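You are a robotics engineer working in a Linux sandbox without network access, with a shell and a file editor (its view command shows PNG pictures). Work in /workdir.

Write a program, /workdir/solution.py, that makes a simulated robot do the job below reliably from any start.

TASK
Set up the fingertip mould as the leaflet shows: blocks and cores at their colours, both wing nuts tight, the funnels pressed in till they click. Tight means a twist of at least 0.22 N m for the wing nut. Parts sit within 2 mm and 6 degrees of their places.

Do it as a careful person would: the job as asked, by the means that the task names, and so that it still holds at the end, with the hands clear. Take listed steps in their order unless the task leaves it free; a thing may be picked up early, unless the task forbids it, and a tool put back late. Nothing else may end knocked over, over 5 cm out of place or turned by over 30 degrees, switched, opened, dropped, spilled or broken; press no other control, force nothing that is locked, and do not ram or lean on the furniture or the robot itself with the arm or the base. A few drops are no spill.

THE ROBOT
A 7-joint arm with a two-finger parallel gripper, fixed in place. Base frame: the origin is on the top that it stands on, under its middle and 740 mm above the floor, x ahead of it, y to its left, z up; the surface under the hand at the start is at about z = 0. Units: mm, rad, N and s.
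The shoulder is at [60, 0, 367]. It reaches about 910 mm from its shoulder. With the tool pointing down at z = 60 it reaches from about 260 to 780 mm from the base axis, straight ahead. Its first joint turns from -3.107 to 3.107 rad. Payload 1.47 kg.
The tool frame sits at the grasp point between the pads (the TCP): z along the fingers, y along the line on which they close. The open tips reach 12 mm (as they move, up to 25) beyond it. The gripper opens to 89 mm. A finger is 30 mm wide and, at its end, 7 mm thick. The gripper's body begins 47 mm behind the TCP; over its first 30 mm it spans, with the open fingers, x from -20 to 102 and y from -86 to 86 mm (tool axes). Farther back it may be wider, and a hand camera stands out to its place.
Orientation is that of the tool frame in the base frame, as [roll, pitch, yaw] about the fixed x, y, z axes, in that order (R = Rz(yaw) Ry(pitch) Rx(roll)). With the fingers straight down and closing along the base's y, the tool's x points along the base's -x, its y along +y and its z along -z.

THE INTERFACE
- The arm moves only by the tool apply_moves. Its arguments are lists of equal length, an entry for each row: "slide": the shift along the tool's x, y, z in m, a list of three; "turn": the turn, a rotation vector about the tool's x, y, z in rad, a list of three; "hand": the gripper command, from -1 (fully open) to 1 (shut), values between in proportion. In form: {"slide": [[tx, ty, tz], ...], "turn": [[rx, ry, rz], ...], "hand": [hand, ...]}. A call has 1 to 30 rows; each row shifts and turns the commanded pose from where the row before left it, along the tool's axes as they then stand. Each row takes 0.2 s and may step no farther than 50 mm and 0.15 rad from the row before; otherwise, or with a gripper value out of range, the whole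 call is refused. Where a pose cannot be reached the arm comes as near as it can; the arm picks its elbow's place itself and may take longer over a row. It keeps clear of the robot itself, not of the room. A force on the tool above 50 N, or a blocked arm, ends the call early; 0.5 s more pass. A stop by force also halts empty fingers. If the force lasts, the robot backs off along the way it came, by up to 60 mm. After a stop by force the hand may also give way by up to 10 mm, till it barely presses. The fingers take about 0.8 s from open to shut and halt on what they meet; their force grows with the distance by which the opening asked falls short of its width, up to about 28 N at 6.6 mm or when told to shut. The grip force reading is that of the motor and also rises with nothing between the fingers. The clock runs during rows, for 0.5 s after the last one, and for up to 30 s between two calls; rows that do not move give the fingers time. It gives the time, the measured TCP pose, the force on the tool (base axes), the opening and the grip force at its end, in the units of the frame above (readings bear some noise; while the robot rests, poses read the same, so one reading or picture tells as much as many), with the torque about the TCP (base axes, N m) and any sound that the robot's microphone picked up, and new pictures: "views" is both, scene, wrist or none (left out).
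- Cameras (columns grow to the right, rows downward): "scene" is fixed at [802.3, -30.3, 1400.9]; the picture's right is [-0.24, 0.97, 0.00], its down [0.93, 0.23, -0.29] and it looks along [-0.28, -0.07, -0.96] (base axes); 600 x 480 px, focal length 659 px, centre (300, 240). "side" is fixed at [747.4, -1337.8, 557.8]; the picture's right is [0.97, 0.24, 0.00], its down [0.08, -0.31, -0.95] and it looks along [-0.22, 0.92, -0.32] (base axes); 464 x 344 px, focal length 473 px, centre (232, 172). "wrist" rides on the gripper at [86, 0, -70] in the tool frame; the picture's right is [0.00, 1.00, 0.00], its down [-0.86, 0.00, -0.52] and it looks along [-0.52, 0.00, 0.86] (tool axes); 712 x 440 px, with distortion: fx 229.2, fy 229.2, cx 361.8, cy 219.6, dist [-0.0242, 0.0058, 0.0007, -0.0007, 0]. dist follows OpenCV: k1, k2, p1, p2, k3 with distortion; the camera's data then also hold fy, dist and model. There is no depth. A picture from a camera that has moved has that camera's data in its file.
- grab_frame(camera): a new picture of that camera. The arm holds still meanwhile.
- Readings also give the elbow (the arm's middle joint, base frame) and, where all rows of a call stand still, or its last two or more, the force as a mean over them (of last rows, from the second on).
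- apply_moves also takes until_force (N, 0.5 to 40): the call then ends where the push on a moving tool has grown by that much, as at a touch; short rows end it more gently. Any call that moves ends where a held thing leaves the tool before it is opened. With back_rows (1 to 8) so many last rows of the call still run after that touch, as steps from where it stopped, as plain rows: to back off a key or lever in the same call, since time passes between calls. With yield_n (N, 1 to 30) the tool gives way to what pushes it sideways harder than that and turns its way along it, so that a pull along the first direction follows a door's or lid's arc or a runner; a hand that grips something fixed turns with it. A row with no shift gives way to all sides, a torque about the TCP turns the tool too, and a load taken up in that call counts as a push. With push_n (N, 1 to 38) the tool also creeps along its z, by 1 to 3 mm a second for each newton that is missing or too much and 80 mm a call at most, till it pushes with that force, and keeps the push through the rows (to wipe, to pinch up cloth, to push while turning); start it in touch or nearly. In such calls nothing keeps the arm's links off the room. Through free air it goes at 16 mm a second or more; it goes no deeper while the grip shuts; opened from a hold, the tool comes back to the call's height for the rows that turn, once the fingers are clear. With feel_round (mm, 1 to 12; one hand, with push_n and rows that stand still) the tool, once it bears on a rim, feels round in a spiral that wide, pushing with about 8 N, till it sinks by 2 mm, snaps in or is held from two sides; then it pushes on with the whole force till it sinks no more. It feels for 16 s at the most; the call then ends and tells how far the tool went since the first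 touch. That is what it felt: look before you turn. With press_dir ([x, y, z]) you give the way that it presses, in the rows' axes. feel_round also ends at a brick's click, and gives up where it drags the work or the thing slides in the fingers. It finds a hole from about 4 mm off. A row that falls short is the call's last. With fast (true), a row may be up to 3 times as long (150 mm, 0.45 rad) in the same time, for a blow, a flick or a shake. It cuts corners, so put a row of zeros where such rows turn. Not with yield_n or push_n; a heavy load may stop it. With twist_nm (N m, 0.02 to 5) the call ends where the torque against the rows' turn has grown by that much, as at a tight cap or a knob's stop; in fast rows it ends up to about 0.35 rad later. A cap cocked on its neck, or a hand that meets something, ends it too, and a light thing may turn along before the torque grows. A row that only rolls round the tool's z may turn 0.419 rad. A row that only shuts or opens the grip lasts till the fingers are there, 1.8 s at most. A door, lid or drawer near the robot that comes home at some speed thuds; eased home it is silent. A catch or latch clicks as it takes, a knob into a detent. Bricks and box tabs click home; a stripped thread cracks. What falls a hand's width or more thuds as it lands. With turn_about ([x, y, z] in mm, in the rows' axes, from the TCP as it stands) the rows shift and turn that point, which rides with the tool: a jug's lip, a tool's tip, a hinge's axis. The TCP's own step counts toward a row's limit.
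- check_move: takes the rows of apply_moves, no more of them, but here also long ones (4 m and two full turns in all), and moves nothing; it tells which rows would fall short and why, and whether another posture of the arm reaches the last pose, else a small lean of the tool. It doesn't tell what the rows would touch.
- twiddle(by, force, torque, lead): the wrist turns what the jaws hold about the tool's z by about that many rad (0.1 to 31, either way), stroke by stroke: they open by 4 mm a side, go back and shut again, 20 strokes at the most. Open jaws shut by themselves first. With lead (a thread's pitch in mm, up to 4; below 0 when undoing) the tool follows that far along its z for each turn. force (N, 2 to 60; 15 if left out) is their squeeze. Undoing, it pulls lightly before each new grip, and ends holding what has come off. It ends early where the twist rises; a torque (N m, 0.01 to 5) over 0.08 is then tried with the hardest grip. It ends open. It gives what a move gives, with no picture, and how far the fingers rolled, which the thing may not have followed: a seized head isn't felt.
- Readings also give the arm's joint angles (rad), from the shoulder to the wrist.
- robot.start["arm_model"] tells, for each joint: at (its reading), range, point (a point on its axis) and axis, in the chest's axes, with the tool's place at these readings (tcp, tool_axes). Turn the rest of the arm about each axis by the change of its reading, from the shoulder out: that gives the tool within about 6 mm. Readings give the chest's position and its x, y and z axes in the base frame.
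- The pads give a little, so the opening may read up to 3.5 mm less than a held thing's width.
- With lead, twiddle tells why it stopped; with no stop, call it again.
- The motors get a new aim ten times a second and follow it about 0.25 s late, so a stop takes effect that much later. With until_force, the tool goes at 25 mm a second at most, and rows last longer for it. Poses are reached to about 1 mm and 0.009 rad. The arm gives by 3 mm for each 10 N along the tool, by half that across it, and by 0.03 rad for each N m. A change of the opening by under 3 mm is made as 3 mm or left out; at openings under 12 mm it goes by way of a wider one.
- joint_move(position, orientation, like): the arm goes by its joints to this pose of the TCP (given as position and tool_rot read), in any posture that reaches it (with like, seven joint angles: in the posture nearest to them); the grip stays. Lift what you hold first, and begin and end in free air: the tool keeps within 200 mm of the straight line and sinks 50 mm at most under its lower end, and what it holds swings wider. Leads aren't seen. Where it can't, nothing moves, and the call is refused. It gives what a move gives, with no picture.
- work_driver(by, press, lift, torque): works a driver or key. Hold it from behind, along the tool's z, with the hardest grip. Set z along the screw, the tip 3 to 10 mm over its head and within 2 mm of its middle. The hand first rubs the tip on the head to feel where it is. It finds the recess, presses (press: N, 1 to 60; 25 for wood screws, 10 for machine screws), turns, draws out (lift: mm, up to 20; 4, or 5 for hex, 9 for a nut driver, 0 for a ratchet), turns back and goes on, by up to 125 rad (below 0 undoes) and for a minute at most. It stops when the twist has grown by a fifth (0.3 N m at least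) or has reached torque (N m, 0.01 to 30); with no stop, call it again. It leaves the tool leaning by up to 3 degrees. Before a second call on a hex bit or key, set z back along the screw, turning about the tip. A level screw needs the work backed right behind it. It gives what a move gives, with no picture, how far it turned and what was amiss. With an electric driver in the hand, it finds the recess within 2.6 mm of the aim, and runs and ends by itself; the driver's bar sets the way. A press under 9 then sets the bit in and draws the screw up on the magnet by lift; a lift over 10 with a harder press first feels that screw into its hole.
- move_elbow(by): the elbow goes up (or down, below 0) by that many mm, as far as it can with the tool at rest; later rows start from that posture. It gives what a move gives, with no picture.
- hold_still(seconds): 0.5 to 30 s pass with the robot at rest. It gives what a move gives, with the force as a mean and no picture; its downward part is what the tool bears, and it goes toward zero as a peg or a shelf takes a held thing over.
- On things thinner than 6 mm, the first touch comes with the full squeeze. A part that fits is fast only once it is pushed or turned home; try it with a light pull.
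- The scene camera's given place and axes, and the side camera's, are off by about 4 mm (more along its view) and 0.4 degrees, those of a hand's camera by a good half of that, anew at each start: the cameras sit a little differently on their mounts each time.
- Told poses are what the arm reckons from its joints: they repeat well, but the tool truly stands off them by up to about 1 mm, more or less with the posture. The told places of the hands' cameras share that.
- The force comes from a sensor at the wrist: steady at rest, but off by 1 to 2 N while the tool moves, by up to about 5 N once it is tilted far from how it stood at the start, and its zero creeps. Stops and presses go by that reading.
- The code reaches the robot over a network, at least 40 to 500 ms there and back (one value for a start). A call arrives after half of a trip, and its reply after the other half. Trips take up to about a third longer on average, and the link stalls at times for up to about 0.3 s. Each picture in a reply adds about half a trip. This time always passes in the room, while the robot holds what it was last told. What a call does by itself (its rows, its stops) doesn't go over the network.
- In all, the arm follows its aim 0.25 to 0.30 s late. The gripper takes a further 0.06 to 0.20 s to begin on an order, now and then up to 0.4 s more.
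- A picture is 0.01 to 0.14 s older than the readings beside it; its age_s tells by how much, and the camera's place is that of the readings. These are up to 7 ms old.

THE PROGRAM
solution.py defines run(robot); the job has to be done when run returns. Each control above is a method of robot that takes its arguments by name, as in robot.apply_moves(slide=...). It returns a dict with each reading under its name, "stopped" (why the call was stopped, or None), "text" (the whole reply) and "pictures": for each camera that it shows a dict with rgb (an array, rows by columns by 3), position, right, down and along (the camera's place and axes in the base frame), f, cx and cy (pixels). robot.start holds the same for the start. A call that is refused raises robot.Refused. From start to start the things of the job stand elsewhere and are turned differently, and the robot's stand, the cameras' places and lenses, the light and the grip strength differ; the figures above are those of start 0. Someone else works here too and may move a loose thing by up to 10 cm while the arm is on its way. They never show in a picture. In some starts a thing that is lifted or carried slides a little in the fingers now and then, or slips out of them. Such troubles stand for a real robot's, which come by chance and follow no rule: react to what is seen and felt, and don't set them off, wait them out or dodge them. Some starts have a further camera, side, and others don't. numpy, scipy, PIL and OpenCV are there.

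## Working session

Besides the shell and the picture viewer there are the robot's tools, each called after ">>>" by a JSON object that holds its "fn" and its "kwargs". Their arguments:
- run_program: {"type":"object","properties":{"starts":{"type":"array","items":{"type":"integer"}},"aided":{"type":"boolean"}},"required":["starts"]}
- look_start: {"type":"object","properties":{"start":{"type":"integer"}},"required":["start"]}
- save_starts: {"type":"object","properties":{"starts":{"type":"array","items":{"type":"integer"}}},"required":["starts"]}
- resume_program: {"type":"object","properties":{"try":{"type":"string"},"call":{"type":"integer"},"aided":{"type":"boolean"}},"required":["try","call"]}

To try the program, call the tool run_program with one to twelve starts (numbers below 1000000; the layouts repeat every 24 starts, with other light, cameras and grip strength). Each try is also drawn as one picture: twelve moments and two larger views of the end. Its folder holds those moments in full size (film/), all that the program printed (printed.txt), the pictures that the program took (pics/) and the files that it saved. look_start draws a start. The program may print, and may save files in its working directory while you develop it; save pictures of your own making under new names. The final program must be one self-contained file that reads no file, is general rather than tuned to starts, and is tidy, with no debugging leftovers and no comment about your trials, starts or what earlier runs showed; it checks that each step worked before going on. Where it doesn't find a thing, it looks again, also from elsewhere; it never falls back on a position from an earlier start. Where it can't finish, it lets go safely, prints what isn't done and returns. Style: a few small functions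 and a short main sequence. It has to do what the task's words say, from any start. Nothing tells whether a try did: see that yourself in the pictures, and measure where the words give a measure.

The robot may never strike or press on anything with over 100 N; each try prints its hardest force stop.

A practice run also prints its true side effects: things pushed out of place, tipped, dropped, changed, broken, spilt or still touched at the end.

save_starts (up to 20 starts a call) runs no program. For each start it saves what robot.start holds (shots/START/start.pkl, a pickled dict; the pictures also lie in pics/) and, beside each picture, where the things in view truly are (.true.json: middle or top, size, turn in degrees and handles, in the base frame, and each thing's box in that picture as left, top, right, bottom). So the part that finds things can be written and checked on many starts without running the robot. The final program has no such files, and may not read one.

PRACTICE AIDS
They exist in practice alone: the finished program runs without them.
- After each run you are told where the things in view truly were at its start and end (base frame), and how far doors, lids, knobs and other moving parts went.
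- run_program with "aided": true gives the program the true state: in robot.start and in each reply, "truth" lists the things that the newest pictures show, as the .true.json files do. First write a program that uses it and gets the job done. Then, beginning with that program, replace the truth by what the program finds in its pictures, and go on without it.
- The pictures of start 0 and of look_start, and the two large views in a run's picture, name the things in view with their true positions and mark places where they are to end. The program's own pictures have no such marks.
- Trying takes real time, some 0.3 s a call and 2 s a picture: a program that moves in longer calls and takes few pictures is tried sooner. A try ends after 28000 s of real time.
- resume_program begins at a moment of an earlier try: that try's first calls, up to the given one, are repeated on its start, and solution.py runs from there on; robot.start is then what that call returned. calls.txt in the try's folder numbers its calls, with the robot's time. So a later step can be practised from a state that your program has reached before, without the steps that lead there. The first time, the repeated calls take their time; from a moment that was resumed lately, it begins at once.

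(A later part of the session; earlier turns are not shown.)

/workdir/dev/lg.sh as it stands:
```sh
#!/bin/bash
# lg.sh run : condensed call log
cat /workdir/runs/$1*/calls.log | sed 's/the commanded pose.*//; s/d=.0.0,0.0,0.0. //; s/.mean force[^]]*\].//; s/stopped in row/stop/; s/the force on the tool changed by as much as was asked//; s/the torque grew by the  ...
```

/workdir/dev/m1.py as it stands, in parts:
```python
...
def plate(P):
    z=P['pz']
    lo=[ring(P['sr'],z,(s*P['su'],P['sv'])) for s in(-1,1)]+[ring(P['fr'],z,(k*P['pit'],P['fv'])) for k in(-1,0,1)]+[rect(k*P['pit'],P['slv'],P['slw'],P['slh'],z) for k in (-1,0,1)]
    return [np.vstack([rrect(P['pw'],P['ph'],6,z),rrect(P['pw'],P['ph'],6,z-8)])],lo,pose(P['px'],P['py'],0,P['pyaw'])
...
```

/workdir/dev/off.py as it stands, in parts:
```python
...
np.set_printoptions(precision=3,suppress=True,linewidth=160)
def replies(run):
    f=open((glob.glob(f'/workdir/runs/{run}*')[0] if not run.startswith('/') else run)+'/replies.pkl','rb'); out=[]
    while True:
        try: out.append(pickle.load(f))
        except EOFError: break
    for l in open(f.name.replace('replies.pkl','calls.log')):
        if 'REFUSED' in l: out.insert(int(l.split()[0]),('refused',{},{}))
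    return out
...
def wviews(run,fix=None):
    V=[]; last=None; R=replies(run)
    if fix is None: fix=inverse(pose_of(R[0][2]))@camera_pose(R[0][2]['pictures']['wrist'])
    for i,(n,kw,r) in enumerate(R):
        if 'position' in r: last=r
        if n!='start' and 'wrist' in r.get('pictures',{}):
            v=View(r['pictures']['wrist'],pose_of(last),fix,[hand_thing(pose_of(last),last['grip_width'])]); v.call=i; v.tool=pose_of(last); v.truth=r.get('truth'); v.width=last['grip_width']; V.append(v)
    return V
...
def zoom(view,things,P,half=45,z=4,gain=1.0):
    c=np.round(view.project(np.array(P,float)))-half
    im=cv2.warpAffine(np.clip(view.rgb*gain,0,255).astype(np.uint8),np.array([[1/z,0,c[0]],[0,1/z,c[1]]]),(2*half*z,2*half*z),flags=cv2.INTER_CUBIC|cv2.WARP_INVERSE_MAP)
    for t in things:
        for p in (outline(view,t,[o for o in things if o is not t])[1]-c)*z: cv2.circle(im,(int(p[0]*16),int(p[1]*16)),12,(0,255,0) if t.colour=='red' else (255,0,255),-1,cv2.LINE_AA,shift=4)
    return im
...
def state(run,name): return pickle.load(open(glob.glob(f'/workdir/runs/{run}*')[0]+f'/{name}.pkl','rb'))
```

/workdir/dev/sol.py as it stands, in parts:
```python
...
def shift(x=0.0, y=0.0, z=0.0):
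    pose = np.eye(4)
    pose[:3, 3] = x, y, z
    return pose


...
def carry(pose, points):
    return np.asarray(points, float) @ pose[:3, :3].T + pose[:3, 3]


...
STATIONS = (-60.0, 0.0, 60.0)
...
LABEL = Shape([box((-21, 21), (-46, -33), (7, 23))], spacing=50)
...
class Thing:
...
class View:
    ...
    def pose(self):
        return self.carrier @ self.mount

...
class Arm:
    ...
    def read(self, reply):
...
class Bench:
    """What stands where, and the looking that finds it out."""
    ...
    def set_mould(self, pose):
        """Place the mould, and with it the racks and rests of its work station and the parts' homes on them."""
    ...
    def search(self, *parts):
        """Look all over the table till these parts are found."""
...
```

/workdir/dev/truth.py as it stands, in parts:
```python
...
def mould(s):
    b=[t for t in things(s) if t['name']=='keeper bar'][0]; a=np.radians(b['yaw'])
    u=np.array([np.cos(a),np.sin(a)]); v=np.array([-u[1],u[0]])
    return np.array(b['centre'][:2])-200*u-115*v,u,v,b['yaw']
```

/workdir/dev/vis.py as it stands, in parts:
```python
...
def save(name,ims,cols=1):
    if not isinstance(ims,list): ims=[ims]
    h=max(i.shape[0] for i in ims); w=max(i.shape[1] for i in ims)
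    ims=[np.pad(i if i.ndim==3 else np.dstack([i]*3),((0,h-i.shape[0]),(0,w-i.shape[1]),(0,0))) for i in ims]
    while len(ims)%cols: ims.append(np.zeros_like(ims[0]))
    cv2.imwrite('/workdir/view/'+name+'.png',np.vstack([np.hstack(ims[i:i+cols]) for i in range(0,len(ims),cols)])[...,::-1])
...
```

```bash
cd /workdir/dev; python3 - <<'E'
import re
s=open('off.py').read()
s=s.replace("def replies(run):\n    f=open((glob.glob(f'/workdir/runs/{run}*')[0] if not run.startswith('/') else run)+'/replies.pkl','rb'); out=[]","def rdir(run): return sorted(glob.glob(f'/workdir/runs/{run}*'),key=len)[0]\ndef replies(run):\n    f=open(rdir(run)+'/replies.pkl','rb'); out=[]")
s=s.replace("glob.glob(f'/workdir/runs/{run}*')[0]","rdir(run)")
s+='''
def bench_at(run,k):
    c=state(run,f's{k}'); b=Bench(None); b.board.pose=c['board']; b.set_mould(c['mould'])
    b.labels=[Thing('label',LABEL,b.mould.pose@shift(x),k) for x,k in zip(STATIONS,c['labels'])]
    for p,(q,pl) in zip(b.parts,c['parts']): p.pose,p.placed=q,pl
    return b,c
def inspections(run):
    "step number, part name, last call before, logged middle"
    import re
    k=0; last=0; out=[]
    for l in open(rdir(run)+'/calls.log'):
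        if '=====' in l: k=int(l.split()[2]); name=' '.join(l.split()[4:])
        elif l[0].isdigit(): last=int(l.split()[0])
        elif k and 'locate '+name in l and (not out or out[-1][2]!=last):
            m=re.search(r'\\[(.*)\\]',l); out.append((k,name,last,m and np.array(eval(m.group(1)))))
    return out
'''
open('off.py','w').write(s)
E
sed -i 's#cat /workdir/runs/$1\*/calls.log#cat $(ls -d /workdir/runs/$1* | head -1)/calls.log#' lg.sh; ./lg.sh 032_start0 | sed -n '/===== 7/,/===== 8/p' | grep -v "^[0-9]* joint" | cut -c1-120 | head -40; cat > t9.py <<'E'
from off import *
run='032_start0'
I=[i for i in inspections(run) if i[0]==7]; print([(i[2],i[3]) for i in I][:8])
b,c=bench_at(run,7); V=wviews(run,c['fix'])
p=b.cores[2]; print(p.middle, c['call'])
W=[v for v in V if v.call>c['call']][:6]
print([t for t in W[0].truth if 'core' in t['name'] and 'blue' in t['name']])
vis.save('a',[zoom(v,[p],p.middle,40,4) for v in W]+[zoom(v,[],p.middle,40,4) for v in W],6)
E
python3 t9.py
```

```text
  # ===== 7 put blue core
172 n=1 h=0.1 -> [308.8,170.7,122.6] [-0.1,0.4,-0.4] [-0.06,-0.02,0] 40.0 []
174 n=1 h=0.1 -> [366.6,69.9,102.1] [0.1,0.3,0.2] [-0.04,0,-0.01] 40.0 []
  # locate blue core (([327.51, 138.55,  27.25]), 8)
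  # plan blue core 8 cost 1.1 w18 open34.0 rel28.0 lean 8,0 tcp[-2.    0.   56.46] 1.8s
175 n=1 h=0.24 -> [366.6,69.9,102.1] [0,0.2,0.1] [-0.02,0,-0.01] 34.1 []
177 n=1 h=0.24 -> [336.9,126.4,121.4] [0.1,0.4,-0.4] [-0.05,0.01,-0.01] 34.1 []
  # fit blue core 0.83 [-0.26  0.53 -0.06] [-0.04 -0.01 -0.06]
178 n=1 d=[0.6,0.2,20.1] h=0.24 -> [334.6,129.7,101.6] [0,0.4,0] [-0.06,0,0.01] 34.1 
179 until_force=6 n=6 d=[0,0,40] h=0.24 -> [331.7,134.1,61.5] [-0.1,0.5,-0.3] [-0.06,-0.02,-0.01] 34.1 
180 n=1 h=1.0 -> [331.8,134.2,61.7] [0,0.7,-0.1] [-0.09,-0.02,0] 17.9 []
181 n=1 h=1.0 -> [331.8,134.2,61.7] [0,0.6,-0.3] [-0.06,-0.01,0] 17.9 []
  # fit load 0.72 [-0.03 -0.02 -0.4 ] [ 0.01 -0.59 -0.01]
  # fit load 0.75 [ 0.93 -0.01 -1.28] [ 0.05 -0.27 -0.05]
182 until_force=20 n=5 d=[6.2,0.9,-44.6] h=1.0 -> [330.7,133.5,107] [0.2,0.6,-0.4] [-0.07,0.03,0] 17.9 
185 n=1 h=1.0 -> [551.5,-124.6,124.6] [-0.1,0.3,0] [-0.04,-0.01,0] 17.9 []
  # fit load 0.43 [ 0.06 -0.03  0.04] [ 0. -0. -0.]
  # fit load 0.45 [ 0.51 -0.07 -0.25] [ 0.2   0.26 -0.  ]
  # fit core plate 0.72 [0.29 0.65 0.44] [-0.   -0.    0.01]
186 n=1 d=[-0.3,-0.7,7.6] h=1.0 -> [551.9,-123.4,116.5] [0.1,0.6,-0.6] [-0.09,0.01,0] 17.9 
187 until_force=10.0 n=1 d=[0,0,5] h=1.0 -> [551.4,-123.8,112.2] [-0.7,0.1,-0.4] [0,-0.11,0] 17.9 
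188 until_force=6.0 n=6 d=[0,0,8] h=1.0 -> [551.8,-124.5,109.8] [-0.2,0.2,0.3] [-0.03,0.03,0] 17.9 ["stop 5: ; 
189 push_n=9 feel_round=3 press_dir=[-0,0,1] n=3 h=1.0 -> [546.3,-120,98.5] [-0.1,0.3,-0.2] [-0.03,-0.02,0] 17.9 [, 'the
190 until_force=12.0 n=3 d=[0.1,-0.2,15.6] h=1.0 -> [547,-120.2,98.5] [-0.3,0.4,0.4] [-0.05,0,0.01] 17.9 ["stop 3: ; 
191 n=1 h=0.37 -> [546.9,-120.2,98.4] [-0.2,0.4,-0.3] [-0.06,-0.03,0] 27.6 []
192 n=5 d=[0,0,-60] h=0.37 -> [546.7,-120.1,159.1] [-0.5,0.5,-0.3] [-0.07,-0.08,0] 27.6 
193 n=1 h=0.37 -> [546.9,-120.2,158.6] [-0.6,0.6,-0.2] [-0.08,-0.09,0] 27.6 []
  # fit blue core 0.29 [ 1.64 -0.7  -0.31] [0.19 0.26 1.55]
195 n=1 h=0.37 -> [514.5,-103.1,159.5] [-0.5,0.6,-0.4] [-0.09,-0.08,0] 27.6 []
197 n=1 h=0.37 -> [614.2,-82.6,138.5] [-0.2,0,0.1] [0,-0.05,0] 27.6 []
  # locate blue core None
199 n=1 h=0.37 -> [686.7,-297.2,223.2] [-0.4,0.4,0] [-0.06,-0.07,0.02] 27.6 []
201 n=1 h=0.37 -> [633.1,-375.4,240.1] [0,0.3,-0.7] [-0.03,0,0.01] 27.6 []
  # locate blue core None
  # locate blue core None
203 n=1 h=0.37 -> [475.7,-240.6,222.9] [0.1,0.6,0.2] [-0.1,0.01,0.01] 27.6 []
205 n=1 h=0.37 -> [421.7,-162.7,240.7] [0,0.4,-0.1] [-0.05,0,0] 27.6 []
  # locate blue core None
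  # locate blue core None
207 n=1 h=0.37 -> [297.5,5.4,223.3] [0.5,0.2,0] [-0.02,0.06,0.01] 27.6 []
[(174, array([327.51, 138.55,  27.25])), (197, None), (201, None), (205, None), (209, None), (213, None), (217, None), (221, None)]
[328.325 137.091  26.272] 170
[]
```

View /workdir/view/a.png

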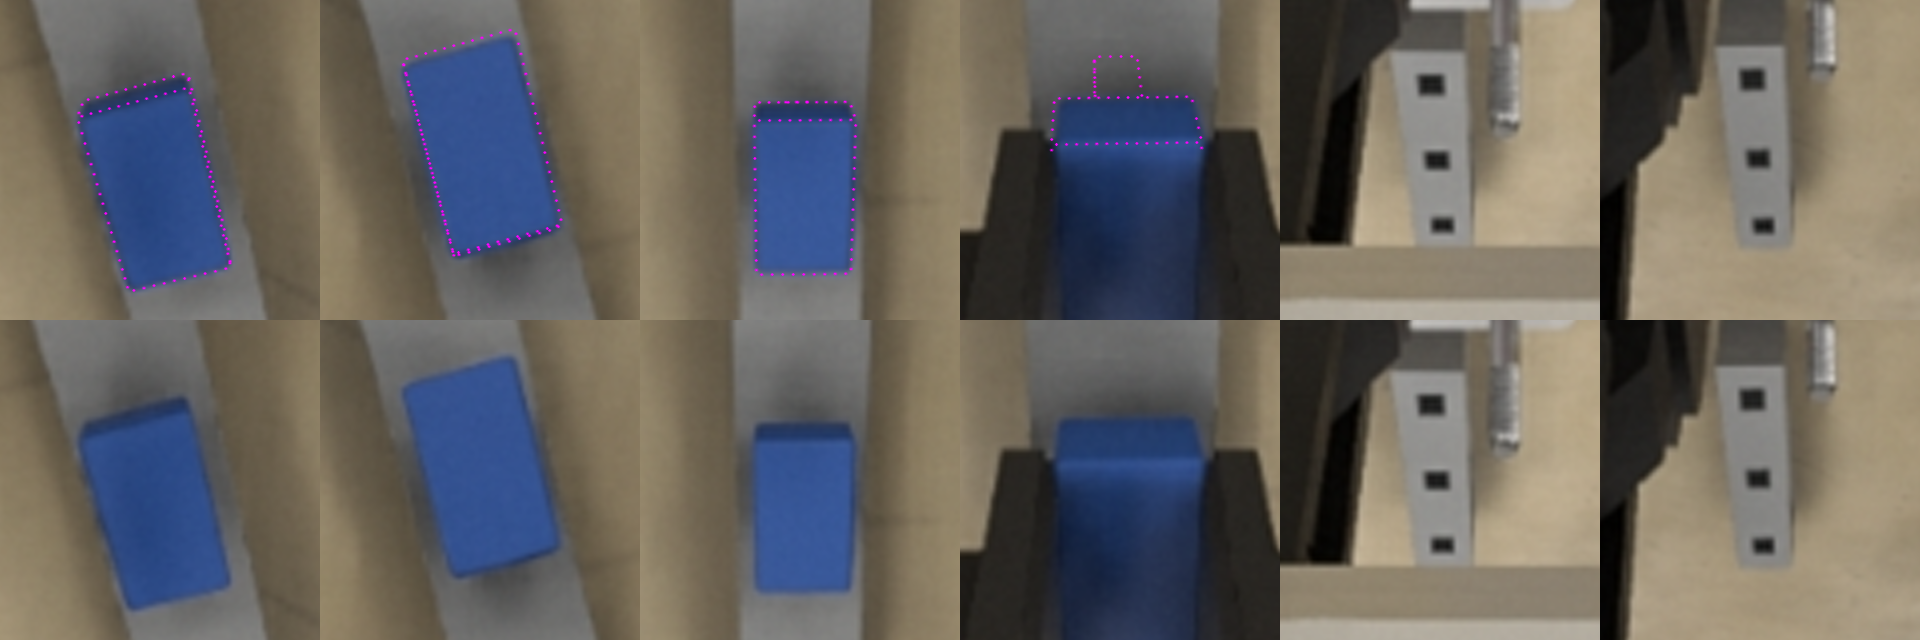

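```bash
cd /workdir/dev; ./lg.sh 032_start0 | sed -n '/===== 7/,/===== 8/p' | grep "#" | grep -v "None" | cut -c1-120 | tail -22; cat > t9.py <<'E'
from off import *
run='032_start0'
b,c=bench_at(run,7); V=wviews(run,c['fix'])
W=[v for v in V if v.call>c['call']][3:9]
for v in W: print(v.call,[(t['name'],t['centre'],t.get('tilt'),t['yaw']) for t in v.truth if 'core' in t['name'] and 'rack' not in t['name']])
P=carry(b.plate.pose,[60,-7,10])
vis.save('a',[zoom(v,[],P,50,3) for v in W[1:]],6)
E
python3 t9.py
```

```text
  # plan blue core 8 cost 4.3 w18 open34.0 rel28.0 lean -15,60 tcp[11.96  0.   45.21] 1.4s
  # fit blue core 0.88 [-0.12 -0.03 -0.01] [-0.05 -0.23  0.04]
  # fit load 0.5 [-0.19  0.   -0.16] [ 0.02 -0.18 -0.02]
  # fit load 0.73 [-0.67  0.01  3.42] [ 0.12  6.71 -0.08]
  # fit load 0.93 [-0.05  0.   -0.13] [-0. -0.  0.]
  # fit load 0.97 [ 0.52 -0.   -0.39] [-0.01  0.64  0.02]
  # fit core plate 0.64 [0.77 0.29 0.11] [-0.   -0.    0.03]
  # fit blue core 0.02 [-0.04 -0.35  0.05] [ 0.04 -0.01 -0.07]
  # TROUBLE it was not found
  # locate blue core (([ 567.26, -137.03,   62.56]), 72)
  # locate blue core (([ 566.79, -136.6 ,   65.38]), 72)
  # fit keeper bar 0.88 [-0.37 -0.23  0.38] [0.19 0.16 0.2 ]
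  # plan blue core 8 cost 7.2 w18 open34.0 rel28.0 lean -12,60 tcp[-26.62   0.    39.82] 1.1s
  # fit blue core 0.89 [ 1.85 -0.63 -0.13] [ 0.07  0.24 -0.1 ]
  # fit load 0.47 [-0.89  0.08  0.08] [-0.02 -0.89  0.03]
  # fit load 0.58 [-2.24 -0.    1.07] [-0.01 -1.8   0.02]
  # fit load 0.76 [-0.06  0.01 -0.01] [-0. -0.  0.]
  # fit load 0.75 [-0.4   0.01 -0.17] [-0.07 -0.91  0.05]
  # fit core plate 0.76 [-0.61  0.74  0.09] [-0.   -0.01 -0.  ]
  # fit blue core 0.94 [-0.33 -0.47  0.09] [ 0.04 -0.04  0.25]
  # attempts 10
  # ===== 8 put keeper bar
181 [('finger core', [469.0, -40.0, 43.0], 0, 135.0), ('finger core', [511.0, -82.0, 43.0], 0, 135.0), ('finger core', [329.0, 138.0, 25.0], 1, -45.0), ('core plate', [516.0, -77.0, 48.0], 0, -45.0)]
185 [('finger core', [469.0, -40.0, 43.0], 0, 135.0), ('finger core', [511.0, -82.0, 43.0], 0, 135.0), ('finger core', [552.0, -123.0, 88.0], 8, 135.0), ('core plate', [516.0, -77.0, 48.0], 0, -45.0)]
193 [('finger core', [469.0, -40.0, 43.0], 0, 136.0), ('finger core', [512.0, -83.0, 43.0], 0, 135.0), ('finger core', [561.0, -130.0, 64.0], 74, 139.0), ('core plate', [517.0, -78.0, 48.0], 0, -45.0)]
195 [('finger core', [469.0, -40.0, 43.0], 0, 136.0), ('finger core', [512.0, -83.0, 43.0], 0, 135.0), ('finger core', [561.0, -130.0, 64.0], 74, 139.0), ('core plate', [517.0, -78.0, 48.0], 0, -45.0)]
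197 [('finger core', [469.0, -40.0, 43.0], 0, 136.0), ('finger core', [512.0, -83.0, 43.0], 0, 135.0), ('finger core', [561.0, -130.0, 64.0], 74, 139.0), ('core plate', [517.0, -78.0, 48.0], 0, -45.0)]
199 [('finger core', [469.0, -40.0, 43.0], 0, 136.0), ('finger core', [512.0, -83.0, 43.0], 0, 135.0), ('finger core', [561.0, -130.0, 64.0], 74, 139.0), ('core plate', [517.0, -78.0, 48.0], 0, -45.0)]
```

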